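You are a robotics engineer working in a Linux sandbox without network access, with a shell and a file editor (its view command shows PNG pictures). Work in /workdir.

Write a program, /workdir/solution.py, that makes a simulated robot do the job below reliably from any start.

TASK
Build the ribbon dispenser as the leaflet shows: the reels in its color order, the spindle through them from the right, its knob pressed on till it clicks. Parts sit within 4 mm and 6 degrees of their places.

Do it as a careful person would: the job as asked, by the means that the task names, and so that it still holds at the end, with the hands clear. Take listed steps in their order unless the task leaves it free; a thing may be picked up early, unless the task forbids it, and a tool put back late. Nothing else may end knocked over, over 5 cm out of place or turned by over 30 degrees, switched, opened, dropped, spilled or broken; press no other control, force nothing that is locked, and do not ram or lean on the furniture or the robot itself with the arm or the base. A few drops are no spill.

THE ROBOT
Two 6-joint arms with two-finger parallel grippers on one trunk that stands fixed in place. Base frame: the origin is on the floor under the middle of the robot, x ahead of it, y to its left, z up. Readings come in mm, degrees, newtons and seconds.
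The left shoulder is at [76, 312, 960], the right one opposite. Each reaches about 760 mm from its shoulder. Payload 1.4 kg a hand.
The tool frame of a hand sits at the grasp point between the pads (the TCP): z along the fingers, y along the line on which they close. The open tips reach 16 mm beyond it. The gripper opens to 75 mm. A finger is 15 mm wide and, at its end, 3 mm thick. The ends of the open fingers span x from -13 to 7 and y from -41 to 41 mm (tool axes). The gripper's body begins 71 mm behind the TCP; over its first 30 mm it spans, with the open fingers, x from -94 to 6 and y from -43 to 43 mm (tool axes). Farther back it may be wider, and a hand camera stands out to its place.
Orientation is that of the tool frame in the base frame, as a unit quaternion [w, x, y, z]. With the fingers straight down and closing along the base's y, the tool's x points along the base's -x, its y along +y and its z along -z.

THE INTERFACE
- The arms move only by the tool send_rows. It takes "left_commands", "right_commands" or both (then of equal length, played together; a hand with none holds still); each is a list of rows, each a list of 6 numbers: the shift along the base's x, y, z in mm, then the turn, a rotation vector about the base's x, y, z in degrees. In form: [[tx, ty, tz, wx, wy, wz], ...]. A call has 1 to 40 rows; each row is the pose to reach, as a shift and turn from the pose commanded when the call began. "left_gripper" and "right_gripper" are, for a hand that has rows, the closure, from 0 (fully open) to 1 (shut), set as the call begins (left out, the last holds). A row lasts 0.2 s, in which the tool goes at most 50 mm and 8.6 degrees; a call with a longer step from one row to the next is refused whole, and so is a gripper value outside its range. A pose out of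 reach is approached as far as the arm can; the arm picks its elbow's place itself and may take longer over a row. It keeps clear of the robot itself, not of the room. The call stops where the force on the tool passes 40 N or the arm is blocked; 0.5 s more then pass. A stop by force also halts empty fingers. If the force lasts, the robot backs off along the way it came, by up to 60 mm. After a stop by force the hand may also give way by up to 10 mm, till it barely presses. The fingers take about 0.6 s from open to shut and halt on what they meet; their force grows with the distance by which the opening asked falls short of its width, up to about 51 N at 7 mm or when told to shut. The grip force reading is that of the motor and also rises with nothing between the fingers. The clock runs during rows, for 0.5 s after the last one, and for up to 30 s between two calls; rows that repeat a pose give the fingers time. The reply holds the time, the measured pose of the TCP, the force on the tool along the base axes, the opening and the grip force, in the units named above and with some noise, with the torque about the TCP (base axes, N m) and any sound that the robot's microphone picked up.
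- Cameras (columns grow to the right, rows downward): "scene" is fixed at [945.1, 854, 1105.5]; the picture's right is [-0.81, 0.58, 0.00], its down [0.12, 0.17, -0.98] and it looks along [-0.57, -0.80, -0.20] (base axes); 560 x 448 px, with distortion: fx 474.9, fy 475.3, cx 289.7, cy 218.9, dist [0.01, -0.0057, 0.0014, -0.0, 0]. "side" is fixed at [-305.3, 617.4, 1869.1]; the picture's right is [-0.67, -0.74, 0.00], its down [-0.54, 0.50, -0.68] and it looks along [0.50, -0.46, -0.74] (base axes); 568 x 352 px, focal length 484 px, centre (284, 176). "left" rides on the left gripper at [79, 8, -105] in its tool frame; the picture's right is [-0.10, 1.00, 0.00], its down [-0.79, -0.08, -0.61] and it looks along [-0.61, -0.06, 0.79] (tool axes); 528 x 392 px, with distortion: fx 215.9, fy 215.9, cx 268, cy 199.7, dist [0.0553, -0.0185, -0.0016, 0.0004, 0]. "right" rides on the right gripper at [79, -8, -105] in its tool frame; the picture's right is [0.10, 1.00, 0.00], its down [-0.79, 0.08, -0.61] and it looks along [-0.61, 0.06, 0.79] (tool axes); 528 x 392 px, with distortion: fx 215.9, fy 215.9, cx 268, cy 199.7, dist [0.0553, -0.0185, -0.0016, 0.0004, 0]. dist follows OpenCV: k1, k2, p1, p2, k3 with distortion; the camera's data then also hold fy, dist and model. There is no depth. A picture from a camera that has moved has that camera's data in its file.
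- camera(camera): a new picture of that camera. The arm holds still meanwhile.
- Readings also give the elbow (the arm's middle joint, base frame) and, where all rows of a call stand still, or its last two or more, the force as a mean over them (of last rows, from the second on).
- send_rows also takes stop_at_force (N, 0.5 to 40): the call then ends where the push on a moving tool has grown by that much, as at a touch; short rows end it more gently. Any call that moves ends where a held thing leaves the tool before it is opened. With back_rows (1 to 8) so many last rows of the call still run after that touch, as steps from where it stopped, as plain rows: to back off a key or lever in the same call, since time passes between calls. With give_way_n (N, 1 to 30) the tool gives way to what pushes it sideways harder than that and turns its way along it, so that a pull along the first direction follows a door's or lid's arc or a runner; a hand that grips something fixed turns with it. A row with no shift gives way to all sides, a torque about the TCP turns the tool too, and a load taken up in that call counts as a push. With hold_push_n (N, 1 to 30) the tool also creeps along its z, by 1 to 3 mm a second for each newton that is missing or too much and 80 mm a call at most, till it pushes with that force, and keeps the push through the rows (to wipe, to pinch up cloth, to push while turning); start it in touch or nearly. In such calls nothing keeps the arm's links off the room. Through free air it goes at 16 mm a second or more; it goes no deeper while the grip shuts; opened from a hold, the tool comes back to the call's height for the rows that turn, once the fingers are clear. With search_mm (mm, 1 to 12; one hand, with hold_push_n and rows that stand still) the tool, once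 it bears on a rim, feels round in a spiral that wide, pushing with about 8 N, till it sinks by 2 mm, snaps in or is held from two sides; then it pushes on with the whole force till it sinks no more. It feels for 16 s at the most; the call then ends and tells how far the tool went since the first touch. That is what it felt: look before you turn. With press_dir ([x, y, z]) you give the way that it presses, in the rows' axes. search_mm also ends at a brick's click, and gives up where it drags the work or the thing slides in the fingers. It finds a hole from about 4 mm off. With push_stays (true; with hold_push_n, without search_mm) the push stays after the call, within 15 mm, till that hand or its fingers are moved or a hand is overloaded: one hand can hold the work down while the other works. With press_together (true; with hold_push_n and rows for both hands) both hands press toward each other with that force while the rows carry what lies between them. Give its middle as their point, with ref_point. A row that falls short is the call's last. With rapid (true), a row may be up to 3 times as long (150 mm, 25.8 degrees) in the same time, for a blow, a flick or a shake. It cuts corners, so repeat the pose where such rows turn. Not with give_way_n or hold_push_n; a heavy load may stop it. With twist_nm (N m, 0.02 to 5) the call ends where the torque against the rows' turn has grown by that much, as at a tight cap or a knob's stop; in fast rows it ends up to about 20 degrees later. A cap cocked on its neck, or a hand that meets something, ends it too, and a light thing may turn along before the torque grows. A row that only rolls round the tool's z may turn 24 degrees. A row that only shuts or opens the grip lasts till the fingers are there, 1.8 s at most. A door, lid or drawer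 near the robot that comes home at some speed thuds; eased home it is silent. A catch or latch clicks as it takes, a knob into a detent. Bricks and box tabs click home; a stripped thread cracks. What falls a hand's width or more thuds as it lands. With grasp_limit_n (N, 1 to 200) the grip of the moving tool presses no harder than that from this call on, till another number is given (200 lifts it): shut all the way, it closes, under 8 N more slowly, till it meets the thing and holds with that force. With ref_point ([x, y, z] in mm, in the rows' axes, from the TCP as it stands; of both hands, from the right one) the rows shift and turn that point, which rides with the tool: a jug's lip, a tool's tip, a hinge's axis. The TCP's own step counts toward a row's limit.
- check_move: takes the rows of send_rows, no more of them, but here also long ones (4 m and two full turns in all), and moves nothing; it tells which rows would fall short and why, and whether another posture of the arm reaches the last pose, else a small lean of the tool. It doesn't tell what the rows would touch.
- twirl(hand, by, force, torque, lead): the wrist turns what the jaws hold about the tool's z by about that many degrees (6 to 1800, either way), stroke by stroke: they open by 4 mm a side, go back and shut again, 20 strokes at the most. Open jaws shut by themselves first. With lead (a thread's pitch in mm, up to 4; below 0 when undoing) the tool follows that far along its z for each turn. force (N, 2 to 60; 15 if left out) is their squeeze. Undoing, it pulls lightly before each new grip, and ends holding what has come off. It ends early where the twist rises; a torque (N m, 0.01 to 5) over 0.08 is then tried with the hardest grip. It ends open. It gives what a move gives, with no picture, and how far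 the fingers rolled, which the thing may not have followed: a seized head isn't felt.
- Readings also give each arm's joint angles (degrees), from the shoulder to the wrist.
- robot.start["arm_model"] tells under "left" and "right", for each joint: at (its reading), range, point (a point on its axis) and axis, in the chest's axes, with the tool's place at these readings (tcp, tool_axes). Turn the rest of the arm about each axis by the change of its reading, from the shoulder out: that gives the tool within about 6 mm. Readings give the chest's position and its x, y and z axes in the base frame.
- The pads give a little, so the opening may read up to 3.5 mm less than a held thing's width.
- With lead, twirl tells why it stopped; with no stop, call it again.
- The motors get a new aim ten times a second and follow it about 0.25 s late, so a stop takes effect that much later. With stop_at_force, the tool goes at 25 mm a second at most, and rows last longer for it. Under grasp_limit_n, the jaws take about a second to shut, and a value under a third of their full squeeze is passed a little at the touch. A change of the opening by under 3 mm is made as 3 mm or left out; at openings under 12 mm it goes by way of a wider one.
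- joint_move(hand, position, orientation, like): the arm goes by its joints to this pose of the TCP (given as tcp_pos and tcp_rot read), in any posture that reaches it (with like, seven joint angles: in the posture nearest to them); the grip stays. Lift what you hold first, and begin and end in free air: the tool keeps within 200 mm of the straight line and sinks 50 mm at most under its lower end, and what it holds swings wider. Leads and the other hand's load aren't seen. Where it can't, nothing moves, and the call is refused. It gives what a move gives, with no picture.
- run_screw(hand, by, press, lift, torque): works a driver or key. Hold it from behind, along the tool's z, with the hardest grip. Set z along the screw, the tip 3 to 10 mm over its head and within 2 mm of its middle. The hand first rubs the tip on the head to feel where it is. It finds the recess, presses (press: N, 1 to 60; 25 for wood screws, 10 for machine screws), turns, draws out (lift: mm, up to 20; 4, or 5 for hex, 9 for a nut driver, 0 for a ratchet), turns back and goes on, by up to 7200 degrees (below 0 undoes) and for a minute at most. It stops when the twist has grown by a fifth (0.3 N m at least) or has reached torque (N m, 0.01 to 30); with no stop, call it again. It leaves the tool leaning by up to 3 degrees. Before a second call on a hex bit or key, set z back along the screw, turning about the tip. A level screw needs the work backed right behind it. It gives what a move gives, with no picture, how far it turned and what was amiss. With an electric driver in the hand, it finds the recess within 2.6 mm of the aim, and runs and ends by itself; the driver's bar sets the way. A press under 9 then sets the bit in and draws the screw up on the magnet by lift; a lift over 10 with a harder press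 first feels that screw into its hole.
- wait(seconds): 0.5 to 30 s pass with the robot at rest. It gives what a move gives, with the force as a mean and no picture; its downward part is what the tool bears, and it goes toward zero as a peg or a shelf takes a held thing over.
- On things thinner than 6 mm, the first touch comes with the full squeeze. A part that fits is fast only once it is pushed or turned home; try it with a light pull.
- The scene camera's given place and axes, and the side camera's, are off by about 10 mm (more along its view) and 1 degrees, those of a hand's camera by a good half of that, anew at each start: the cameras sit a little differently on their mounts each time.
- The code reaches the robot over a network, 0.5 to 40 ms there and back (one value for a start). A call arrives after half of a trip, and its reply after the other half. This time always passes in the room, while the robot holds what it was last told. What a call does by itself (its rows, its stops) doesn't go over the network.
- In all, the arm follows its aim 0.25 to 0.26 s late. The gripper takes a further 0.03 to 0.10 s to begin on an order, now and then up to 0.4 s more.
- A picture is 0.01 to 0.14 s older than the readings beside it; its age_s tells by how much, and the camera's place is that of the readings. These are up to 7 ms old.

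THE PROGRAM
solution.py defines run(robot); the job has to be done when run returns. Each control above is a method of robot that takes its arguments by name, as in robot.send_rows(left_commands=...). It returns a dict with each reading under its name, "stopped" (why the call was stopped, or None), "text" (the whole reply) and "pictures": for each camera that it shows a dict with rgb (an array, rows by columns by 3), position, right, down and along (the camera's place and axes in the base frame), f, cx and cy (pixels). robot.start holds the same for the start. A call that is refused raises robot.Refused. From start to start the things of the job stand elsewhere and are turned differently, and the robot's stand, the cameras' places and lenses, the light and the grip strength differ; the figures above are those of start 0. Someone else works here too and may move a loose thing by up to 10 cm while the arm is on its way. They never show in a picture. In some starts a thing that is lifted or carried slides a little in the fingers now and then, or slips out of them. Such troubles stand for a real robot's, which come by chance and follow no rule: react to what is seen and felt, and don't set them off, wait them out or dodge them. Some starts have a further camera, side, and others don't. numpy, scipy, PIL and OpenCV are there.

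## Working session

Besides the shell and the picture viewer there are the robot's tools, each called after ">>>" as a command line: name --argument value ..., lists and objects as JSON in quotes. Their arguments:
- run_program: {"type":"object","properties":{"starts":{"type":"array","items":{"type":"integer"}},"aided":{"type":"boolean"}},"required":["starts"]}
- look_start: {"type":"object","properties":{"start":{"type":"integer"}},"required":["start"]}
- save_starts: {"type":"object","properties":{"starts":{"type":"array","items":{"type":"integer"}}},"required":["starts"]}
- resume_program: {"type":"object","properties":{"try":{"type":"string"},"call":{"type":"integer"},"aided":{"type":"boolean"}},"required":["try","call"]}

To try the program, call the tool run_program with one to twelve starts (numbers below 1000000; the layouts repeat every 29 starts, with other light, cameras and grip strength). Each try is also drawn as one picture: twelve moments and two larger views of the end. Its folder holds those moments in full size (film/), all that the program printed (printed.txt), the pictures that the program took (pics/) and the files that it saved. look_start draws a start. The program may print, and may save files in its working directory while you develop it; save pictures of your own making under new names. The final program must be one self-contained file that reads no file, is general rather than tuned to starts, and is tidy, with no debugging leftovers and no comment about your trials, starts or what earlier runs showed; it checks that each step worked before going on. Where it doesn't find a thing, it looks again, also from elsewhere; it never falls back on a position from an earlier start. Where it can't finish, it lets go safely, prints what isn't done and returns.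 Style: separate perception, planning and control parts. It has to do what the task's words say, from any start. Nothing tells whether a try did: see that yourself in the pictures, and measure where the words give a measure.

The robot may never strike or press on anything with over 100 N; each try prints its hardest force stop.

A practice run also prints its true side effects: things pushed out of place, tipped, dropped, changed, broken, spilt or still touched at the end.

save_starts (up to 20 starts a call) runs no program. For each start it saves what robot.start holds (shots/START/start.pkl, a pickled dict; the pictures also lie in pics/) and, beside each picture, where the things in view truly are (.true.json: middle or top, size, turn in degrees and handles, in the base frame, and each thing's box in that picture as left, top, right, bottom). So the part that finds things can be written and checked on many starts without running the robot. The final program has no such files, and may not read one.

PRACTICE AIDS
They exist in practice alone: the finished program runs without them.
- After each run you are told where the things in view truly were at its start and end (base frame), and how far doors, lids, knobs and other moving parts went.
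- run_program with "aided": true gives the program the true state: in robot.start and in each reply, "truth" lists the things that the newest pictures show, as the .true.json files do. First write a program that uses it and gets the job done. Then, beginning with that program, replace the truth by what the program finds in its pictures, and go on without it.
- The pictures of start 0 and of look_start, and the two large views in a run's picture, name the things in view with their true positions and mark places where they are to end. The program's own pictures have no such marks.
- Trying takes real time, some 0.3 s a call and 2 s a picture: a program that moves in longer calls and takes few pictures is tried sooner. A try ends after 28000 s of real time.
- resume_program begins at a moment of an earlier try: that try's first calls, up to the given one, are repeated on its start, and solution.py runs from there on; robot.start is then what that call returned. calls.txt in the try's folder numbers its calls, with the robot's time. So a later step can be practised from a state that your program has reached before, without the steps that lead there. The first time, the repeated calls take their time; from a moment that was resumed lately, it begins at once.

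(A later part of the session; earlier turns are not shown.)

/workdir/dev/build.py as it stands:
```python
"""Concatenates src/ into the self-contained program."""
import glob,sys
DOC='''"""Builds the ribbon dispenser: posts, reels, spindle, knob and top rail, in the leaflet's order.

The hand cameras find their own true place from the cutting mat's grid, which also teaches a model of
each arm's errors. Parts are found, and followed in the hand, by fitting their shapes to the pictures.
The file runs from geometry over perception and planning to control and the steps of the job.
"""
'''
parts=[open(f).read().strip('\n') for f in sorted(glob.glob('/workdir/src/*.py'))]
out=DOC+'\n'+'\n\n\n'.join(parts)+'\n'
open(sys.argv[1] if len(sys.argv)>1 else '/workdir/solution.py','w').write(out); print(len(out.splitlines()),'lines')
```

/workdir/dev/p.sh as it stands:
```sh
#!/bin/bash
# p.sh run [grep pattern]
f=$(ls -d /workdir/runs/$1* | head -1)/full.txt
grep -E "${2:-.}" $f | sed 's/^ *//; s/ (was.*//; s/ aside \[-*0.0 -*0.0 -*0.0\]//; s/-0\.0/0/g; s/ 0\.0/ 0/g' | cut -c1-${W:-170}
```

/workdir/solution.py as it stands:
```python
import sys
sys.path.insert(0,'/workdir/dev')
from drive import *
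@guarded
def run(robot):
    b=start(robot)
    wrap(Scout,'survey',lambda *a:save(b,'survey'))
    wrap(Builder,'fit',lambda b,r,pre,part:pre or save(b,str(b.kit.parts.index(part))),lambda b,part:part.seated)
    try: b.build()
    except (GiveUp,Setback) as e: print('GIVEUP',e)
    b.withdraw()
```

>>> run_program --starts '[145,151,153,154,162,163,171,120,121,123]' --aided true

```text
start 145: the program ran to its end; ended at 1125 s after 596 calls; force stops 0; side effects: none; picture: runs/047_start145/film.png
truly, at the start (base frame, mm): dispenser base middle [555.0, -37.0, 771.0], turned -91.0 degrees; end post middle [606.0, 163.0, 799.0], turned -91.0 degrees; end post middle [607.0, 243.0, 799.0], turned -91.0 degrees; ribbon reel middle [538.0, -252.0, 760.0], turned -142.0 degrees; ribbon reel middle [434.0, 305.0, 760.0], turned -18.0 degrees; ribbon reel middle [498.0, -377.0, 760.0], turned -14.0 degrees; ribbon reel middle [392.0, 164.0, 760.0], turned 178.0 degrees; ribbon reel middle [519.0, 195.0, 760.0], turned 43.0 degrees; reel spindle middle [409.0, -41.0, 765.0], turned 179.0 degrees; top rail middle [680.0, -375.0, 753.0], turned 81.0 degrees; spindle knob middle [360.0, -240.0, 759.0], turned -75.0 degrees
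truly, at the end (base frame, mm): dispenser base middle [555.0, -37.0, 771.0], turned -90.0 degrees; end post middle [554.0, -119.0, 805.0], turned -90.0 degrees; end post middle [555.0, 45.0, 805.0], turned -91.0 degrees; ribbon reel middle [555.0, 20.0, 802.0], turned 180.0 degrees; ribbon reel middle [555.0, -8.0, 802.0], turned -2.0 degrees; ribbon reel middle [555.0, -36.0, 802.0], turned 0.0 degrees; ribbon reel middle [554.0, -64.0, 802.0], turned 0.0 degrees; ribbon reel middle [554.0, -93.0, 802.0], turned 0.0 degrees; reel spindle middle [554.0, -41.0, 802.0], turned 179.0 degrees; top rail middle [555.0, -37.0, 849.0], turned 90.0 degrees; spindle knob middle [555.0, 61.0, 802.0], turned -1.0 degrees
right post: the right post can't be seated as it is held
calls 596 pictures 142 real 1203
seated: ['rig', 'lef', 'red', 'yel', 'blu', 'pin', 'gre', 'spi', 'kno', 'top']

start 151: the program ran to its end; ended at 1246 s after 650 calls; force stops 0; side effects: none; picture: runs/047_start151/film.png
truly, at the start (base frame, mm): dispenser base middle [501.0, -133.0, 771.0], turned -90.0 degrees; end post middle [551.0, 67.0, 799.0], turned -90.0 degrees; end post middle [551.0, 147.0, 799.0], turned -90.0 degrees; ribbon reel middle [529.0, -317.0, 760.0], turned 47.0 degrees; ribbon reel middle [412.0, 205.0, 760.0], turned -108.0 degrees; ribbon reel middle [504.0, -511.0, 760.0], turned 65.0 degrees; ribbon reel middle [367.0, 31.0, 760.0], turned 28.0 degrees; ribbon reel middle [456.0, 117.0, 760.0], turned -122.0 degrees; reel spindle middle [355.0, -138.0, 765.0], turned 180.0 degrees; top rail middle [639.0, -478.0, 752.0], turned 105.0 degrees; spindle knob middle [376.0, -406.0, 759.0], turned -155.0 degrees; ribbon dispenser board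 middle [461.0, -133.0, 752.0], turned -90.0 degrees
truly, at the end (base frame, mm): dispenser base middle [501.0, -133.0, 771.0], turned -90.0 degrees; end post middle [501.0, -215.0, 805.0], turned -90.0 degrees; end post middle [501.0, -51.0, 805.0], turned -90.0 degrees; ribbon reel middle [501.0, -76.0, 802.0], turned -180.0 degrees; ribbon reel middle [501.0, -105.0, 802.0], turned -177.0 degrees; ribbon reel middle [501.0, -132.0, 803.0], turned 0.0 degrees; ribbon reel middle [501.0, -160.0, 802.0], turned -180.0 degrees; ribbon reel middle [501.0, -188.0, 802.0], turned -180.0 degrees; reel spindle middle [501.0, -136.0, 802.0], turned -180.0 degrees; top rail middle [501.0, -133.0, 849.0], turned -90.0 degrees; spindle knob middle [501.0, -34.0, 802.0], turned -180.0 degrees; ribbon dispenser board middle [461.0, -133.0, 752.0], turned -90.0 degrees
calls 650 pictures 154 real 1264
seated: ['rig', 'lef', 'red', 'yel', 'blu', 'pin', 'gre', 'spi', 'kno', 'top']

start 153: the program ran to its end; ended at 1473 s after 772 calls; force stops 0; side effects: none; picture: runs/047_start153/film.png
truly, at the start (base frame, mm): dispenser base middle [610.0, -91.0, 771.0], turned -90.0 degrees; end post middle [659.0, 110.0, 799.0], turned -90.0 degrees; end post middle [658.0, 190.0, 799.0], turned -90.0 degrees; ribbon reel middle [534.0, -290.0, 760.0], turned -133.0 degrees; ribbon reel middle [475.0, 255.0, 760.0], turned 52.0 degrees; ribbon reel middle [500.0, -480.0, 760.0], turned 177.0 degrees; ribbon reel middle [439.0, 111.0, 760.0], turned -124.0 degrees; ribbon reel middle [563.0, 159.0, 760.0], turned -122.0 degrees; reel spindle middle [464.0, -97.0, 765.0], turned -180.0 degrees; top rail middle [723.0, -242.0, 755.0], turned -83.0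 degrees; spindle knob middle [455.0, -343.0, 759.0], turned -135.0 degrees
truly, at the end (base frame, mm): dispenser base middle [610.0, -91.0, 771.0], turned -90.0 degrees; end post middle [610.0, -172.0, 805.0], turned -90.0 degrees; end post middle [610.0, -8.0, 805.0], turned -90.0 degrees; ribbon reel middle [610.0, -34.0, 802.0], turned -180.0 degrees; ribbon reel middle [610.0, -62.0, 802.0], turned -180.0 degrees; ribbon reel middle [610.0, -90.0, 802.0], turned -180.0 degrees; ribbon reel middle [610.0, -119.0, 803.0], turned -180.0 degrees; ribbon reel middle [610.0, -146.0, 803.0], turned 0.0 degrees; reel spindle middle [610.0, -94.0, 802.0], turned -180.0 degrees; top rail middle [611.0, -91.0, 849.0], turned -90.0 degrees; spindle knob middle [610.0, 8.0, 802.0], turned -179.0 degrees
calls 772 pictures 201 real 1399
seated: ['rig', 'lef', 'red', 'yel', 'blu', 'pin', 'gre', 'spi', 'kno', 'top']

start 154: the program ran to its end; ended at 1171 s after 605 calls; force stops 0; side effects: none; picture: runs/047_start154/film.png
truly, at the start (base frame, mm): dispenser base middle [555.0, -140.0, 771.0], turned -90.0 degrees; end post middle [605.0, 60.0, 799.0], turned -90.0 degrees; end post middle [605.0, 140.0, 799.0], turned -90.0 degrees; ribbon reel middle [546.0, -335.0, 760.0], turned 2.0 degrees; ribbon reel middle [472.0, 229.0, 760.0], turned -142.0 degrees; ribbon reel middle [563.0, -462.0, 760.0], turned -5.0 degrees; ribbon reel middle [378.0, 45.0, 760.0], turned -135.0 degrees; ribbon reel middle [510.0, 110.0, 760.0], turned -122.0 degrees; reel spindle middle [409.0, -145.0, 765.0], turned -180.0 degrees; top rail middle [691.0, -482.0, 753.0], turned -107.0 degrees; spindle knob middle [406.0, -425.0, 759.0], turned 161.0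 degrees
truly, at the end (base frame, mm): dispenser base middle [555.0, -140.0, 771.0], turned -90.0 degrees; end post middle [556.0, -221.0, 805.0], turned -90.0 degrees; end post middle [555.0, -58.0, 805.0], turned -90.0 degrees; ribbon reel middle [555.0, -83.0, 802.0], turned 0.0 degrees; ribbon reel middle [555.0, -112.0, 802.0], turned 177.0 degrees; ribbon reel middle [555.0, -139.0, 802.0], turned 0.0 degrees; ribbon reel middle [555.0, -167.0, 802.0], turned 0.0 degrees; ribbon reel middle [555.0, -196.0, 803.0], turned -180.0 degrees; reel spindle middle [555.0, -143.0, 802.0], turned -180.0 degrees; top rail middle [555.0, -139.0, 849.0], turned -90.0 degrees; spindle knob middle [555.0, -41.0, 802.0], turned 0.0 degrees; ribbon dispenser board middle [515.0, -140.0, 752.0], turned -90.0 degrees
calls 605 pictures 148 real 1206
seated: ['rig', 'lef', 'red', 'yel', 'blu', 'pin', 'gre', 'spi', 'kno', 'top']

start 162: the program ran to its end; ended at 1139 s after 600 calls; force stops 0; side effects: none; picture: runs/047_start162/film.png
truly, at the start (base frame, mm): dispenser base middle [555.0, -90.0, 771.0], turned -90.0 degrees; end post middle [605.0, 110.0, 799.0], turned -90.0 degrees; end post middle [605.0, 190.0, 799.0], turned -90.0 degrees; ribbon reel middle [540.0, -264.0, 760.0], turned 176.0 degrees; ribbon reel middle [444.0, 255.0, 760.0], turned -8.0 degrees; ribbon reel middle [545.0, -422.0, 760.0], turned -158.0 degrees; ribbon reel middle [379.0, 107.0, 760.0], turned 99.0 degrees; ribbon reel middle [510.0, 160.0, 760.0], turned -122.0 degrees; reel spindle middle [409.0, -95.0, 765.0], turned -180.0 degrees; top rail middle [637.0, -418.0, 763.0], turned -80.0 degrees; spindle knob middle [426.0, -306.0, 759.0], turned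 -134.0 degrees
truly, at the end (base frame, mm): dispenser base middle [555.0, -90.0, 771.0], turned -90.0 degrees; end post middle [555.0, -172.0, 805.0], turned -90.0 degrees; end post middle [555.0, -8.0, 805.0], turned -90.0 degrees; ribbon reel middle [555.0, -33.0, 803.0], turned -180.0 degrees; ribbon reel middle [555.0, -61.0, 802.0], turned 0.0 degrees; ribbon reel middle [555.0, -89.0, 802.0], turned 0.0 degrees; ribbon reel middle [555.0, -117.0, 802.0], turned 0.0 degrees; ribbon reel middle [555.0, -146.0, 802.0], turned 0.0 degrees; reel spindle middle [555.0, -93.0, 802.0], turned -180.0 degrees; top rail middle [556.0, -89.0, 849.0], turned 90.0 degrees; spindle knob middle [555.0, 9.0, 802.0], turned 0.0 degrees
calls 600 pictures 149 real 1213
seated: ['rig', 'lef', 'red', 'yel', 'blu', 'pin', 'gre', 'spi', 'kno', 'top']

start 163: the program ran to its end; ended at 1279 s after 653 calls; force stops 0; side effects: none; picture: runs/047_start163/film.png
truly, at the start (base frame, mm): dispenser base middle [555.0, -90.0, 771.0], turned -90.0 degrees; end post middle [605.0, 110.0, 799.0], turned -90.0 degrees; end post middle [605.0, 190.0, 799.0], turned -90.0 degrees; ribbon reel middle [478.0, -277.0, 760.0], turned -169.0 degrees; ribbon reel middle [455.0, 306.0, 760.0], turned 95.0 degrees; ribbon reel middle [455.0, -472.0, 760.0], turned 4.0 degrees; ribbon reel middle [367.0, 145.0, 760.0], turned 8.0 degrees; ribbon reel middle [508.0, 176.0, 760.0], turned 100.0 degrees; reel spindle middle [409.0, -95.0, 765.0], turned -180.0 degrees; top rail middle [673.0, -353.0, 755.0], turned 89.0 degrees; spindle knob middle [359.0, -302.0, 759.0], turned -31.0 degrees; ribbon dispenser board middle [515.0, -90.0, 752.0], turned -90.0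 degrees
truly, at the end (base frame, mm): dispenser base middle [555.0, -90.0, 771.0], turned -90.0 degrees; end post middle [555.0, -171.0, 805.0], turned -90.0 degrees; end post middle [555.0, -7.0, 805.0], turned -90.0 degrees; ribbon reel middle [555.0, -33.0, 802.0], turned -180.0 degrees; ribbon reel middle [555.0, -61.0, 802.0], turned -180.0 degrees; ribbon reel middle [555.0, -89.0, 802.0], turned 0.0 degrees; ribbon reel middle [555.0, -118.0, 802.0], turned 0.0 degrees; ribbon reel middle [555.0, -145.0, 802.0], turned -180.0 degrees; reel spindle middle [555.0, -93.0, 802.0], turned -180.0 degrees; top rail middle [555.0, -89.0, 849.0], turned -90.0 degrees; spindle knob middle [555.0, 9.0, 802.0], turned 0.0 degrees
top rail: no clear way is found for the left arm
calls 653 pictures 156 real 1251
seated: ['rig', 'lef', 'red', 'yel', 'blu', 'pin', 'gre', 'spi', 'kno', 'top']

start 171: the program ran to its end; ended at 1127 s after 595 calls; force stops 0; side effects: none; picture: runs/047_start171/film.png
truly, at the start (base frame, mm): dispenser base middle [555.0, 10.0, 771.0], turned -90.0 degrees; end post middle [605.0, 210.0, 799.0], turned -90.0 degrees; end post middle [605.0, 290.0, 799.0], turned -90.0 degrees; ribbon reel middle [549.0, -172.0, 760.0], turned 103.0 degrees; ribbon reel middle [419.0, 331.0, 760.0], turned -126.0 degrees; ribbon reel middle [551.0, -303.0, 760.0], turned -98.0 degrees; ribbon reel middle [367.0, 222.0, 760.0], turned -179.0 degrees; ribbon reel middle [510.0, 260.0, 760.0], turned -122.0 degrees; reel spindle middle [409.0, 5.0, 765.0], turned -180.0 degrees; top rail middle [652.0, -258.0, 762.0], turned 98.0 degrees; spindle knob middle [415.0, -230.0, 759.0], turned 90.0 degrees; ribbon dispenser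 board middle [515.0, 10.0, 752.0], turned -90.0 degrees
truly, at the end (base frame, mm): dispenser base middle [555.0, 10.0, 771.0], turned -90.0 degrees; end post middle [555.0, -72.0, 805.0], turned -90.0 degrees; end post middle [555.0, 92.0, 805.0], turned -90.0 degrees; ribbon reel middle [555.0, 67.0, 802.0], turned 180.0 degrees; ribbon reel middle [555.0, 39.0, 802.0], turned 0.0 degrees; ribbon reel middle [555.0, 11.0, 802.0], turned 180.0 degrees; ribbon reel middle [555.0, -17.0, 802.0], turned 0.0 degrees; ribbon reel middle [555.0, -46.0, 802.0], turned 0.0 degrees; reel spindle middle [555.0, 6.0, 802.0], turned 180.0 degrees; top rail middle [555.0, 11.0, 849.0], turned 90.0 degrees; spindle knob middle [555.0, 109.0, 802.0], turned 180.0 degrees
top rail: the top rail is not seen in the hand
calls 595 pictures 142 real 1149
seated: ['rig', 'lef', 'red', 'yel', 'blu', 'pin', 'gre', 'spi', 'kno', 'top']

start 120: the program ran to its end; ended at 1015 s after 531 calls; force stops 0; side effects: none; picture: runs/047_start120/film.png
truly, at the start (base frame, mm): dispenser base middle [455.0, -40.0, 771.0], turned -90.0 degrees; end post middle [505.0, 160.0, 799.0], turned -90.0 degrees; end post middle [505.0, 240.0, 799.0], turned -90.0 degrees; ribbon reel middle [449.0, -210.0, 760.0], turned -136.0 degrees; ribbon reel middle [354.0, 330.0, 760.0], turned 29.0 degrees; ribbon reel middle [423.0, -390.0, 760.0], turned -61.0 degrees; ribbon reel middle [325.0, 160.0, 760.0], turned -159.0 degrees; ribbon reel middle [421.0, 189.0, 760.0], turned 112.0 degrees; reel spindle middle [309.0, -46.0, 765.0], turned -180.0 degrees; top rail middle [549.0, -351.0, 761.0], turned 70.0 degrees; spindle knob middle [334.0, -283.0, 759.0],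 turned 90.0 degrees
truly, at the end (base frame, mm): dispenser base middle [455.0, -40.0, 771.0], turned -90.0 degrees; end post middle [455.0, -122.0, 805.0], turned -90.0 degrees; end post middle [455.0, 42.0, 805.0], turned -90.0 degrees; ribbon reel middle [455.0, 17.0, 802.0], turned -180.0 degrees; ribbon reel middle [455.0, -11.0, 802.0], turned -180.0 degrees; ribbon reel middle [455.0, -40.0, 803.0], turned 0.0 degrees; ribbon reel middle [455.0, -68.0, 802.0], turned -180.0 degrees; ribbon reel middle [455.0, -95.0, 803.0], turned -180.0 degrees; reel spindle middle [455.0, -45.0, 802.0], turned 180.0 degrees; top rail middle [455.0, -40.0, 849.0], turned 90.0 degrees; spindle knob middle [455.0, 58.0, 802.0], turned 180.0 degrees
calls 531 pictures 132 real 1127
seated: ['rig', 'lef', 'red', 'yel', 'blu', 'pin', 'gre', 'spi', 'kno', 'top']

start 121: the program ran to its end; ended at 1091 s after 557 calls; force stops 0; side effects: none; picture: runs/047_start121/film.png
truly, at the start (base frame, mm): dispenser base middle [455.0, 10.0, 771.0], turned -90.0 degrees; end post middle [505.0, 210.0, 799.0], turned -90.0 degrees; end post middle [505.0, 290.0, 799.0], turned -90.0 degrees; ribbon reel middle [403.0, -187.0, 760.0], turned 33.0 degrees; ribbon reel middle [341.0, 388.0, 760.0], turned -65.0 degrees; ribbon reel middle [398.0, -378.0, 760.0], turned 34.0 degrees; ribbon reel middle [299.0, 225.0, 760.0], turned 7.0 degrees; ribbon reel middle [410.0, 260.0, 760.0], turned -122.0 degrees; reel spindle middle [309.0, 5.0, 765.0], turned -180.0 degrees; top rail middle [586.0, -310.0, 758.0], turned -172.0 degrees; spindle knob middle [278.0, -223.0, 759.0], turned -18.0 degrees; ribbon dispenser board middle [415.0, 10.0, 752.0],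 turned -90.0 degrees
truly, at the end (base frame, mm): dispenser base middle [455.0, 10.0, 771.0], turned -90.0 degrees; end post middle [455.0, -72.0, 805.0], turned -90.0 degrees; end post middle [455.0, 92.0, 805.0], turned -90.0 degrees; ribbon reel middle [455.0, 67.0, 802.0], turned 0.0 degrees; ribbon reel middle [455.0, 39.0, 802.0], turned -180.0 degrees; ribbon reel middle [455.0, 11.0, 802.0], turned 0.0 degrees; ribbon reel middle [455.0, -17.0, 802.0], turned 0.0 degrees; ribbon reel middle [455.0, -46.0, 802.0], turned -180.0 degrees; reel spindle middle [455.0, 7.0, 802.0], turned -180.0 degrees; top rail middle [455.0, 10.0, 849.0], turned -90.0 degrees; spindle knob middle [455.0, 109.0, 802.0], turned -180.0 degrees
pink reel: no clear way is found for the right arm
calls 557 pictures 133 real 1136
seated: ['rig', 'lef', 'red', 'yel', 'blu', 'pin', 'gre', 'spi', 'kno', 'top']

start 123: the program ran to its end; ended at 1100 s after 595 calls; force stops 0; side effects: none; picture: runs/047_start123/film.png
truly, at the start (base frame, mm): dispenser base middle [509.0, -48.0, 771.0], turned -91.0 degrees; end post middle [561.0, 152.0, 799.0], turned -91.0 degrees; end post middle [562.0, 232.0, 799.0], turned -91.0 degrees; ribbon reel middle [466.0, -267.0, 760.0], turned 89.0 degrees; ribbon reel middle [410.0, 245.0, 760.0], turned 93.0 degrees; ribbon reel middle [495.0, -438.0, 760.0], turned 150.0 degrees; ribbon reel middle [331.0, 127.0, 760.0], turned -122.0 degrees; ribbon reel middle [466.0, 169.0, 760.0], turned 86.0 degrees; reel spindle middle [363.0, -52.0, 765.0], turned 179.0 degrees; top rail middle [620.0, -325.0, 755.0], turned 8.0 degrees; spindle knob middle [375.0, -377.0, 759.0], turned 124.0 degrees
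truly, at the end (base frame, mm): dispenser base middle [509.0, -48.0, 771.0], turned -91.0 degrees; end post middle [508.0, -129.0, 805.0], turned -91.0 degrees; end post middle [509.0, 35.0, 805.0], turned -91.0 degrees; ribbon reel middle [509.0, 9.0, 802.0], turned -1.0 degrees; ribbon reel middle [509.0, -19.0, 802.0], turned 179.0 degrees; ribbon reel middle [509.0, -47.0, 803.0], turned -1.0 degrees; ribbon reel middle [509.0, -75.0, 802.0], turned -1.0 degrees; ribbon reel middle [508.0, -104.0, 802.0], turned -1.0 degrees; reel spindle middle [508.0, -51.0, 802.0], turned 179.0 degrees; top rail middle [508.0, -47.0, 849.0], turned 89.0 degrees; spindle knob middle [509.0, 51.0, 802.0], turned -1.0 degrees
calls 595 pictures 148 real 1189
seated: ['rig', 'lef', 'red', 'yel', 'blu', 'pin', 'gre', 'spi', 'kno', 'top']
```

```bash
cd /workdir && python3 dev/build.py && wc -l solution.py && python3 dev/wrap.py; python3 dev/unused.py solution.py; ls runs | tail -15
```

```text
2863 lines
2863 solution.py
unused run 2854
045_start125
045_start133
045_start134
045_start142
046_start124
047_start120
047_start121
047_start123
047_start145
047_start151
047_start153
047_start154
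047_start162
047_start163
047_start171
```

```bash
cd /workdir && dev/p.sh 047_start153 "RAKE|PLAN|NOT" | head -80; grep -c RAKE runs/047*/full.txt
```

```text
[40] PLAN right post: left w12 yaw-1 tilt50 mat to right w12 at [-60.0 160.0 48.0] cost 0  0.7s
[58] PLAN right post: right w12 yaw19 tilt50 direct cost 0  0.1s
[113] PLAN left post: left w12 yaw-0 tilt50 direct cost 0  0.1s
[158] PLAN red reel: right w56 yaw13 tilt0 air to left w22 at [-100.0 147.4 177.7] cost 0.7  1.2s
[184] PLAN red reel: left w22 yaw-53 tilt27 direct cost 0  0.1s
[205] PLAN yellow reel: left w56 yaw-38 tilt0 air to right w22 at [-100.0 126.3 132.1] cost 0.7  0.6s
[228] PLAN yellow reel: right w22 yaw41 tilt35 direct cost 0  0s
[250] PLAN blue reel: right w56 yaw-39 tilt0 air to left w22 at [-100.0 -36.0 164.7] cost 0.7  0.7s
[277] PLAN blue reel: left w22 yaw-58 tilt41 direct cost 0  0s
[299] PLAN pink reel: left w56 yaw-58 tilt0 air to right w22 at [-100.0 143.2 128.7] cost 0.7  0.6s
[324] PLAN pink reel: right w22 yaw29 tilt25 direct cost 0  0s
[341] PLAN green reel: left w56 yaw-33 tilt0 air to right w22 at [-100.0 190.5 144.2] cost 1.2  0.5s
[367] PLAN green reel: right w22 yaw22 tilt69 direct cost 0  0s
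[388] NOT SEEN SEATED green reel tips [-0.4 0.4 2.5] turn [0.2 0 0.1] base [-0.3 0.1 -0.1]
[403] PLAN spindle: right w24 yaw-0 tilt4 direct cost 0  0.1s
[536] NOT SEEN SEATED spindle tips [0.7 0.4 -0.4] turn [0 0 -0.4] base [0.1 0.1 0.2]
[551] PLAN knob: right w24 yaw109 tilt15 mat to left w24 at [-60.0 80.0 10.0] cost 0.6  4.6s
[575] PLAN knob: left w24 yaw22 tilt45 direct cost 2.1  0.4s
[638] RAKE right from [151.8 -151.9 6.0] at [162.5 -251.3 3.5] [-0.1 1.0 0] 50.0 to [145.8 -102.3 6.0] turn -2
[652] RAKE right from [144.8 -102.5 6.0] at [166.6 -156.5 3.5] [-1.0 -0.1 0] 70.0 to [107.1 -107.1 6.0] turn -32
[667] RAKE right from [99.6 -104.6 6.0] at [68.9 -166.2 3.5] [1.0 -0.2 0] 70.0 to [130.9 -112.4 6.0] turn 32
[682] RAKE right from [136.9 -105.8 6.0] at [166.7 -186.4 3.5] [-1.0 -0.2 0] 90.0 to [105.0 -111.6 6.0] turn -39
[699] PLAN top rail: right w30 yaw61 tilt40 air to left w12 at [-100.0 201.1 131.6] cost 2.8  1.0s
[725] PLAN top rail: left w12 yaw-96 tilt38 direct cost 0  0.2s
runs/047_start120/full.txt:0
runs/047_start121/full.txt:0
runs/047_start123/full.txt:0
runs/047_start145/full.txt:1
runs/047_start151/full.txt:2
runs/047_start153/full.txt:4
runs/047_start154/full.txt:1
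runs/047_start162/full.txt:1
runs/047_start163/full.txt:4
runs/047_start171/full.txt:1
```

```bash
cd /workdir && cat runs/047_start153/printed.txt | tail -30; sed -n '/^\[367\]/,/^\[552\]/p' runs/047_start153/full.txt | cut -c1-220 | head -120
```

```text
calls 772 pictures 201 real 1399
seated: ['rig', 'lef', 'red', 'yel', 'blu', 'pin', 'gre', 'spi', 'kno', 'top']
[367] PLAN green reel: right w22 yaw22 tilt69 direct cost 0.0  0.0s
   [375] green reel held moved [-3.6 0.1 -2.5 0.4 0.0 0.3]
   [375] measured tips [-4.3 0.0 61.9] turn [0.4 -0.0 0.2] base [-0.8 0.4 0.1]
   [376] aimed in 1, J2, hover 4.1 tips [-0.9 -0.6 19.0] turn [-0.1 0.0 -0.0] aside [0.0 0.0 0.0]
   [378] measured tips [-0.1 -0.8 22.7] turn [0.1 0.0 -0.7] base [0.6 -0.1 -0.2]
   [381] aimed in 3, J2, hover 4.8 tips [0.1 -0.1 19.0] turn [0.2 -0.0 -0.1] aside [0.0 0.0 0.0]
   [382] line -> tips [-0.2 -0.0 10.2] turn [-0.0 -0.0 0.0] F [1.3 0.8 -0.4]
   [383] line -> tips [-0.1 0.3 0.9] turn [0.1 0.0 0.0] F [-2.8 -1.5 0.9]
[388] NOT SEEN SEATED green reel tips [-0.4 0.4 2.5] turn [0.2 -0.0 0.1] base [-0.3 0.1 -0.1]
   [397] green reel moved [0.6 0.2 -2.9 -0.4 0.0 -0.3]
== saved 6 call 397 t 754 real 889
   [403] pink reel moved [0.0 0.9 0.4 -1.4 -0.0 -2.4]
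[403] REVIEW 0.3/1.2/0.7 0.0/0.7/0.7 -0.1/0.6/1.0 -0.5/0.8/0.8 -0.2/0.4/0.2 0.1/0.2/2.5 0.0/0.2/0.2
[403] PLAN spindle: right w24 yaw-0 tilt4 direct cost 0.0  0.1s
   [411] grasped, opening 22.7
   [412] line -> tips [-140.5 0.5 -8.3] turn [0.0 0.0 -1.7] F [-0.1 0.7 -0.9]
   [421] measured tips [1.5 -205.2 1.0] turn [0.1 0.0 -0.4] base [-0.2 -0.3 -0.0]
   [425] aimed in 4, J1, hover 6.0 tips [0.3 -187.5 -0.3] turn [-0.1 -0.0 0.1] aside [0.0 0.0 0.0]
   [431] measured tips [2.3 -193.2 0.1] turn [-0.0 0.0 -0.3] base [-0.2 0.4 0.3]
   [434] aimed in 3, J1, hover 4.8 tips [-0.7 -187.5 -0.2] turn [-0.2 0.0 0.2] aside [0.0 0.0 0.0]
   [435] line -> tips [2.4 -182.8 -2.7] turn [-0.5 0.0 -0.6] F [0.1 -0.8 -1.1]
   [437] measured tips [2.7 -185.6 -3.0] turn [-0.6 -0.0 -0.7] base [0.1 0.3 -0.1]
   [438] line -> tips [-0.2 -191.3 0.7] turn [0.1 0.0 -0.1] F [-0.5 0.1 -0.1]
   [439] aimed in 1, J1, hover 3.8 tips [-0.5 -187.5 0.2] turn [-0.0 -0.0 -0.2] aside [0.0 0.0 0.0]
   [445] measured tips [0.3 -190.9 0.2] turn [0.1 -0.0 0.1] base [0.5 0.3 -0.2]
   [445] aimed in 0, J1, hover 3.4 tips [-0.4 -187.5 0.2] turn [0.1 -0.0 0.1] aside [0.0 0.0 0.0]
   [446] line -> tips [3.0 -184.6 -2.6] turn [-0.8 0.0 -0.7] F [1.6 -1.3 -1.3]
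   [448] measured tips [3.3 -186.1 -2.5] turn [-0.8 0.0 -0.9] base [-0.1 0.3 0.1]
   [449] line -> tips [-0.9 -190.8 -0.5] turn [0.1 0.0 -0.0] F [-1.7 -0.3 -1.0]
   [452] aimed in 3, J1, hover 6.4 tips [1.5 -187.5 -0.9] turn [-0.5 -0.0 -0.5] aside [0.8 0.0 -0.9]
   [458] measured tips [2.7 -192.4 -1.0] turn [-0.4 0.0 -0.6] base [-0.3 -0.0 0.1]
   [460] aimed in 2, J1, hover 4.7 tips [0.8 -187.5 -0.6] turn [-0.2 0.0 -0.5] aside [0.8 0.0 -0.9]
   [461] line -> tips [3.5 -184.7 -1.5] turn [-0.5 -0.0 -0.8] F [0.1 -2.2 0.2]
   [463] measured tips [3.6 -185.7 -1.2] turn [-0.5 0.0 -0.9] base [-0.3 -0.2 0.1]
   [464] line -> tips [-0.1 -192.8 -1.3] turn [-0.2 -0.0 -0.1] F [-1.6 -0.5 -0.9]
   [465] aimed in 1, J1, hover 5.1 tips [-1.6 -187.5 -0.3] turn [-0.1 -0.0 0.0] aside [-1.9 0.0 0.2]
   [471] measured tips [-0.3 -190.8 -0.5] turn [-0.1 0.0 0.4] base [0.8 -0.2 -0.3]
   [472] aimed in 1, J1, hover 5.9 tips [-1.4 -187.5 0.3] turn [0.1 0.0 0.3] aside [-1.9 0.0 0.2]
   [473] line -> tips [0.0 -182.8 0.5] turn [-0.1 -0.0 -0.1] F [-1.6 -0.9 -0.8]
   [475] measured tips [0.1 -184.8 0.8] turn [-0.1 0.0 -0.3] base [-0.2 0.5 0.1]
   [476] line -> tips [-0.9 -190.9 -0.9] turn [0.1 -0.0 -0.0] F [-1.4 0.8 -0.8]
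   [477] aimed in 1, J1, hover 5.6 tips [2.0 -187.5 2.0] turn [0.2 -0.0 -0.5] aside [2.2 0.0 1.7]
   [483] measured tips [3.2 -192.1 1.9] turn [0.2 0.0 -0.6] base [-0.1 -0.8 0.1]
   [483] aimed in 0, J1, hover 4.6 tips [2.3 -187.5 1.9] turn [0.2 -0.0 -0.6] aside [2.2 0.0 1.7]
   [484] line -> tips [4.4 -184.6 -1.1] turn [-0.5 0.0 -0.9] F [0.7 -1.0 -0.4]
   [486] base moved [-0.0 4.6 0.0 0.0 -0.0 -0.0]
   [486] measured tips [4.5 -189.8 -1.1] turn [-0.6 0.0 -1.0] base [-0.0 4.6 -0.0]
   [487] line -> tips [-0.7 -191.2 -0.6] turn [-0.0 -0.0 0.0] F [-0.5 -0.6 -0.5]
   [490] aimed in 3, J1, hover 6.0 tips [-0.8 -187.5 -4.1] turn [-1.1 0.0 -0.0] aside [-0.6 0.0 -3.5]
   [496] base moved [1.0 -2.3 -0.0 -0.1 0.0 -0.7]
   [496] measured tips [0.3 -190.8 -3.5] turn [-0.9 -0.0 0.8] base [1.0 -2.3 -0.7]
   [496] aimed in 0, J1, hover 3.3 tips [-0.5 -187.5 -3.5] turn [-0.9 -0.0 0.8] aside [-0.6 0.0 -3.5]
   [497] line -> tips [2.9 -186.8 -4.2] turn [-1.0 0.0 -0.9] F [-0.9 -0.7 -0.2]
   [499] measured tips [3.3 -186.8 -4.3] turn [-1.1 0.0 -1.0] base [-0.2 -0.7 0.0]
   [500] line -> tips [0.1 -191.9 -1.1] turn [-0.0 0.0 0.0] F [0.6 -0.8 -1.1]
   [502] aimed in 2, J1, hover 4.7 tips [-2.5 -187.5 3.1] turn [0.7 -0.0 0.5] aside [-2.4 0.0 3.7]
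   [508] measured tips [-1.1 -191.2 2.9] turn [0.7 -0.0 0.5] base [0.0 0.2 -0.0]
   [510] aimed in 2, J1, hover 5.1 tips [-2.3 -187.5 3.8] turn [0.8 0.0 0.5] aside [-2.4 0.0 3.7]
   [511] line -> tips [-0.6 -178.4 1.5] turn [0.1 -0.0 0.4] F [1.6 -1.2 -0.7]
   [513] measured tips [-1.0 -178.5 2.1] turn [0.1 0.0 0.3] base [-0.2 0.1 0.1]
   [514] line -> tips [0.9 -28.7 -0.4] turn [-0.2 0.0 -0.0] F [-1.2 -0.5 -0.1]
   [514] aimed in 1, J1, hover 5.2 tips [-1.8 -23.5 -0.4] turn [-0.2 0.0 -0.0] aside [0.0 0.0 0.0]
   [516] measured tips [0.9 -28.4 0.5] turn [-0.1 -0.0 -0.2] base [-0.1 -0.5 0.2]
   [520] aimed in 4, J1, hover 4.2 tips [0.2 -23.5 0.5] turn [-0.1 -0.0 -0.6] aside [0.0 0.0 0.0]
   [521] line -> tips [2.3 -19.8 -1.7] turn [-0.5 0.0 -0.6] F [-2.3 -2.6 0.0]
   [523] measured tips [3.5 -19.6 -2.0] turn [-0.5 -0.0 -1.0] base [-0.3 -1.8 0.3]
   [524] line -> tips [-0.7 -27.9 -0.0] turn [-0.1 -0.0 0.2] F [1.0 0.2 -0.6]
   [525] aimed in 1, J1, hover 4.5 tips [-0.2 -23.5 -0.0] turn [-0.1 -0.0 -0.4] aside [0.0 0.0 0.0]
   [527] measured tips [1.7 -26.6 0.1] turn [-0.1 0.0 -0.4] base [-0.1 0.2 0.1]
   [527] aimed in 0, J1, hover 3.1 tips [0.1 -23.5 0.0] turn [-0.1 0.0 -0.4] aside [0.0 0.0 0.0]
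   [528] line -> tips [0.9 -15.7 -0.4] turn [-0.0 -0.0 -0.4] F [-3.6 -0.4 -0.7]
   [530] measured tips [1.0 -15.8 -0.4] turn [0.0 0.0 -0.4] base [-0.1 -0.2 0.0]
   [531] line -> tips [0.7 0.3 -0.5] turn [0.0 -0.0 -0.4] F [-0.9 0.4 -0.4]
   [536] spindle hidden
[536] NOT SEEN SEATED spindle tips [0.7 0.4 -0.4] turn [-0.0 -0.0 -0.4] base [0.1 0.1 0.2]
== saved 7 call 545 t 960 real 1075
   [551] knob moved [-0.1 -0.2 -0.0 0.0 0.0 4.7]
[551] PLAN knob: right w24 yaw109 tilt15 mat to left w24 at [-60.0 80.0 10.0] cost 0.6  4.6s
   [558] grasped, opening 22.4
   [575] knob moved [0.1 0.4 -0.6 -0.4 1.6 1.9]
[575] PLAN knob: left w24 yaw22 tilt45 direct cost 2.1  0.4s
   [584] grasped, opening 23.0
   [586] knob held moved [0.3 0.1 0.5 -0.5 2.6 0.0]
   [594] knob held moved [-0.2 -0.3 0.1 1.5 -0.0 2.0]
   [594] measured tips [-1.0 30.0 -2.0] turn [1.9 0.0 2.0] base [0.3 -0.0 -0.1]
   [600] measured tips [-1.3 30.2 -1.3] turn [2.0 -0.0 2.4] base [-0.1 0.0 -0.0]
   [607] spindle hidden
   [608] grasped, opening 22.5
   [611] aimed in 2, J1, hover 5.3 tips [0.1 11.0 0.0] turn [-0.4 -0.0 0.6] aside [0.0 0.0 0.0]
   [612] measured tips [3.7 17.1 -0.2] turn [-0.5 -0.0 0.4] base [0.0 -0.1 -0.0]
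   [612] aimed in 0, J1, hover 6.1 tips [0.4 11.0 -0.2] turn [-0.5 -0.0 0.4] aside [0.0 0.0 0.0]
   [613] line -> tips [0.1 3.2 -1.5] turn [0.3 0.0 0.2] F [-0.2 -0.5 -1.8] spindle tips [0.7 0.3 1.2] turn [0.2 0.0 -0.1]
   [614] press tips [-2.8 -1.5 -0.1] turn [-0.1 0.0 -0.6] tips [-3.7 5.5 2.6] turn [0.4 -0.0 0.8] [2.4 -3.1]
   [615] press tips [-3.6 -2.7 0.3] turn [-0.2 0.0 -0.8] tips [-4.6 6.7 3.1] turn [0.5 0.0 0.9] [5.5 -5.3]
   [616] press tips [-4.1 -3.7 0.7] turn [-0.2 0.0 -0.9] tips [-5.8 8.4 3.5] turn [0.6 0.0 1.2] [8.6 -8.0]
   [617] press tips [-4.6 -4.9 1.4] turn [-0.3 0.0 -1.0] tips [-7.1 9.8 4.2] turn [0.7 0.0 1.4] [10.3 -10.2]
   [618] press tips [-5.3 -6.0 1.8] turn [-0.4 0.0 -1.2] tips [-8.1 11.6 4.9] turn [0.8 -0.0 1.6] [14.6 -12.8]
   [619] heard: snap
   [619] press tips [-6.3 -7.7 2.4] turn [-0.5 0.0 -1.5] tips [-9.8 13.4 6.2] turn [1.0 0.0 1.9] [16.2 -15.6]
   [620] press tips [-3.0 -1.8 0.3] turn [-0.1 -0.0 -0.6] tips [-4.4 5.7 3.3] turn [0.5 0.0 0.9] [1.6 -2.7]
[628] SEATED knob tips [-0.2 -0.4 -0.1] turn [-0.4 -0.0 -0.1] base [0.3 0.1 0.1]
== saved 8 call 628 t 1119 real 1193
[638] RAKE right from [151.8 -151.9 6.0] at [162.5 -251.3 3.5] [-0.1 1.0 -0.0] 50.0 to [145.8 -102.3 6.0] turn -2
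   [652] top rail moved [-0.9 -0.2 -0.0 0.0 0.0 -178.2]
[652] RAKE right from [144.8 -102.5 6.0] at [166.6 -156.5 3.5] [-1.0 -0.1 -0.0] 70.0 to [107.1 -107.1 6.0] turn -32
   [667] top rail moved [-7.5 2.5 -0.0 0.0 -0.0 -169.1]
[667] RAKE right from [99.6 -104.6 6.0] at [68.9 -166.2 3.5] [1.0 -0.2 0.0] 70.0 to [130.9 -112.4 6.0] turn 32
   [682] top rail moved [6.0 6.5 -0.0 -0.0 -0.0 172.3]
[682] RAKE right from [136.9 -105.8 6.0] at [166.7 -186.4 3.5] [-1.0 -0.2 -0.0] 90.0 to [105.0 -111.6 6.0] turn -39
   [699] top rail moved [-15.6 -6.5 -0.0 -0.0 0.0 179.7]
[699] PLAN top rail: right w30 yaw61 tilt40 air to left w12 at [-100.0 201.1 131.6] cost 2.8  1.0s
   [708] grasped, opening 28.7
   [724] grasped, opening 11.1
[725] PLAN top rail: left w12 yaw-96 tilt38 direct cost 0.0  0.2s
   [734] measured tips [0.3 -0.4 43.1 1.3 -0.4 39.0] turn [1.4 0.7 0.4] base [-0.4 0.6 -0.2]
   [740] aimed in 6, J2, hover 2.8 tips [-0.5 0.4 12.4 0.1 0.4 11.6] turn [0.2 0.9 0.2] aside [0.0 0.0 0.0]
   [746] measured tips [-0.9 -0.4 15.1 0.1 -0.4 15.3] turn [-0.1 0.9 0.3] base [0.1 -0.4 -0.1]
   [748] aimed in 2, J2, hover 3.8 tips [-0.9 0.1 12.2 0.2 0.1 11.8] turn [0.2 1.2 0.4] aside [0.0 0.0 0.0]
   [749] line -> tips [-0.2 0.3 1.0 -0.6 0.3 -0.1] turn [0.4 0.4 -0.1] F [-0.2 1.1 -0.6]
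   [750] line -> tips [0.3 -0.1 -0.3 0.1 -0.1 -0.3] turn [-0.0 -0.0 -0.1] F [1.4 -1.5 -1.7]
```

```bash
cd /workdir && cat src/r_building.py
```

```text
# ======================================================================================
# The job: the leaflet's steps, and what to do after a setback
# ======================================================================================


class Builder:
    """Goes through the leaflet's steps."""

    ATTEMPTS = 10

    def __init__(self, robot):
        self.rig, self.kit = Rig(robot), Kit()
        self.planner, self.watch = Planner(self.rig, self.kit), Watch(self.rig, self.kit)
        self.mover = Mover(self.planner)
        self.scout, self.handler = Scout(self.mover, self.watch), Handler(self.mover, self.watch)
        self.seater = Seater(self.handler)

    def bring(self, part):
        """Takes the part, changes the hold until one suits its seat, and seats it."""
        part.setbacks_in_hand += bool(part.holder)
        for changes in range(9):
            self.refresh(part)
            if part.seated:
                return
            transfer = Transfer(self.planner, part)
            try:
                hold, change = transfer.plan(changes)
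            except OutOfReach:
                self.handler.rake(part)
                continue
            if not part.holder:
                self.handler.pick(part, hold, transfer.way_out())
            if change is None:
                self.seater.seat(part)
            elif change.in_air:
                self.handler.hand_over(part, change.taker, change.station)
            else:
                self.handler.lay_down(part, change.station)
        if not part.seated:
            raise Setback(f"the {part.name} comes no nearer its seat")

    def disengage(self, arm):
        """Notes what a hand still holds, and takes it into free air."""
        kit, part = self.kit, arm.load
        if part and arm.opening < part.grasp.width - 4.5:
            part.lies, part.doubtful, part.holder, arm.load = part.pose, True, None, None
        elif part and part.seated:
            part.doubtful = True
            self.handler.let_go(part)
        elif part and kit.guided(part):
            arm.line(shifted(arm.tool(), Transfer(self.planner, part).way_out()), free=False)
        if not arm.load and arm.opening < 70:
            self.mover.open_hand(arm, arm.opening + 30)
        if arm.snagged or self.planner.gauge(arm)(arm.q[None])[0] < 8:
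            for thing in [kit.base] + [arm.load] * bool(arm.load):
                thing.doubtful |= arm.snagged
            arm.snagged = False
            self.mover.draw_back(arm)

    def recover(self):
        """After a setback: takes both hands into free air, and an empty one out of the way of one that holds a part."""
        first, second = sorted(self.rig.arms, key=lambda arm: bool(arm.load) and not arm.load.seated)
        try:
            self.disengage(first)
            if second.load and not first.load:
                with suppress(Setback):
                    self.mover.park(first)
        finally:
            self.disengage(second)

    def refresh(self, part):
        """Makes sure of where the part is, and of what it goes onto.

        After two setbacks with one hold the part is laid down, to be taken afresh.
        """
        if part.holder and (part.setbacks_in_hand > 1 or part.doubtful and not self.scout.inspect_held(part)):
            part.setbacks_in_hand = 0
            self.handler.put_aside(part)
        for thing in [self.kit.base] + [self.kit.spindle] * (part is self.kit.knob) + [part]:
            if not thing.holder and (thing.lies is None or thing.doubtful and not self.scout.inspect(thing)):
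                self.scout.find(thing, thing.lies)
            thing.doubtful = False
        part.seated |= not part.holder and self.kit.in_seat(part) and (part is not self.kit.knob or self.rig.clicked)

    def persist(self, name, step):
        """Does a step, anew after each setback."""
        for attempt in range(self.ATTEMPTS):
            try:
                if attempt:
                    self.recover()
                return step()
            except Setback as setback:
                print(f"{name}: {setback}")
        raise GiveUp(f"too many setbacks with the {name}")

    def fit(self, part):
        self.persist(part.name, partial(self.bring, part))

    def build(self):
        """Seats all parts in the leaflet's order.

        Posts and reels are looked over before the spindle locks them in, and everything at the end, when only the
        rail can still be set anew.
        """
        kit = self.kit
        self.scout.survey()
        for stage in (kit.posts + kit.reels, kit.parts, [kit.rail]):
            if not all(part.seated for part in stage):
                for part in stage:
                    self.fit(part)
                self.persist("review", self.scout.review)

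    def withdraw(self):
        """Lays down whatever is still held and takes both hands clear."""
        steps = [self.recover] + [partial(self.handler.put_aside, part) for part in self.kit.parts]
        for step in steps + [partial(self.mover.travel, arm, self.planner.rest(arm)) for arm in self.rig.arms]:
            try:
                step()
            except Setback as setback:
                print(f"while withdrawing: {setback}")


def run(robot):
    """Builds the dispenser. Whatever ends the job, the hands let go safely and what isn't done is told."""
    builder = Builder(robot)
    try:
        builder.build()
    except Exception as reason:
        print(f"Giving up: {reason}.")
    builder.withdraw()
    missing = [part.name for part in builder.kit.parts if not part.seated]
    print(f"Not done: {', '.join(missing)}." if missing else "The ribbon dispenser is built.")
```

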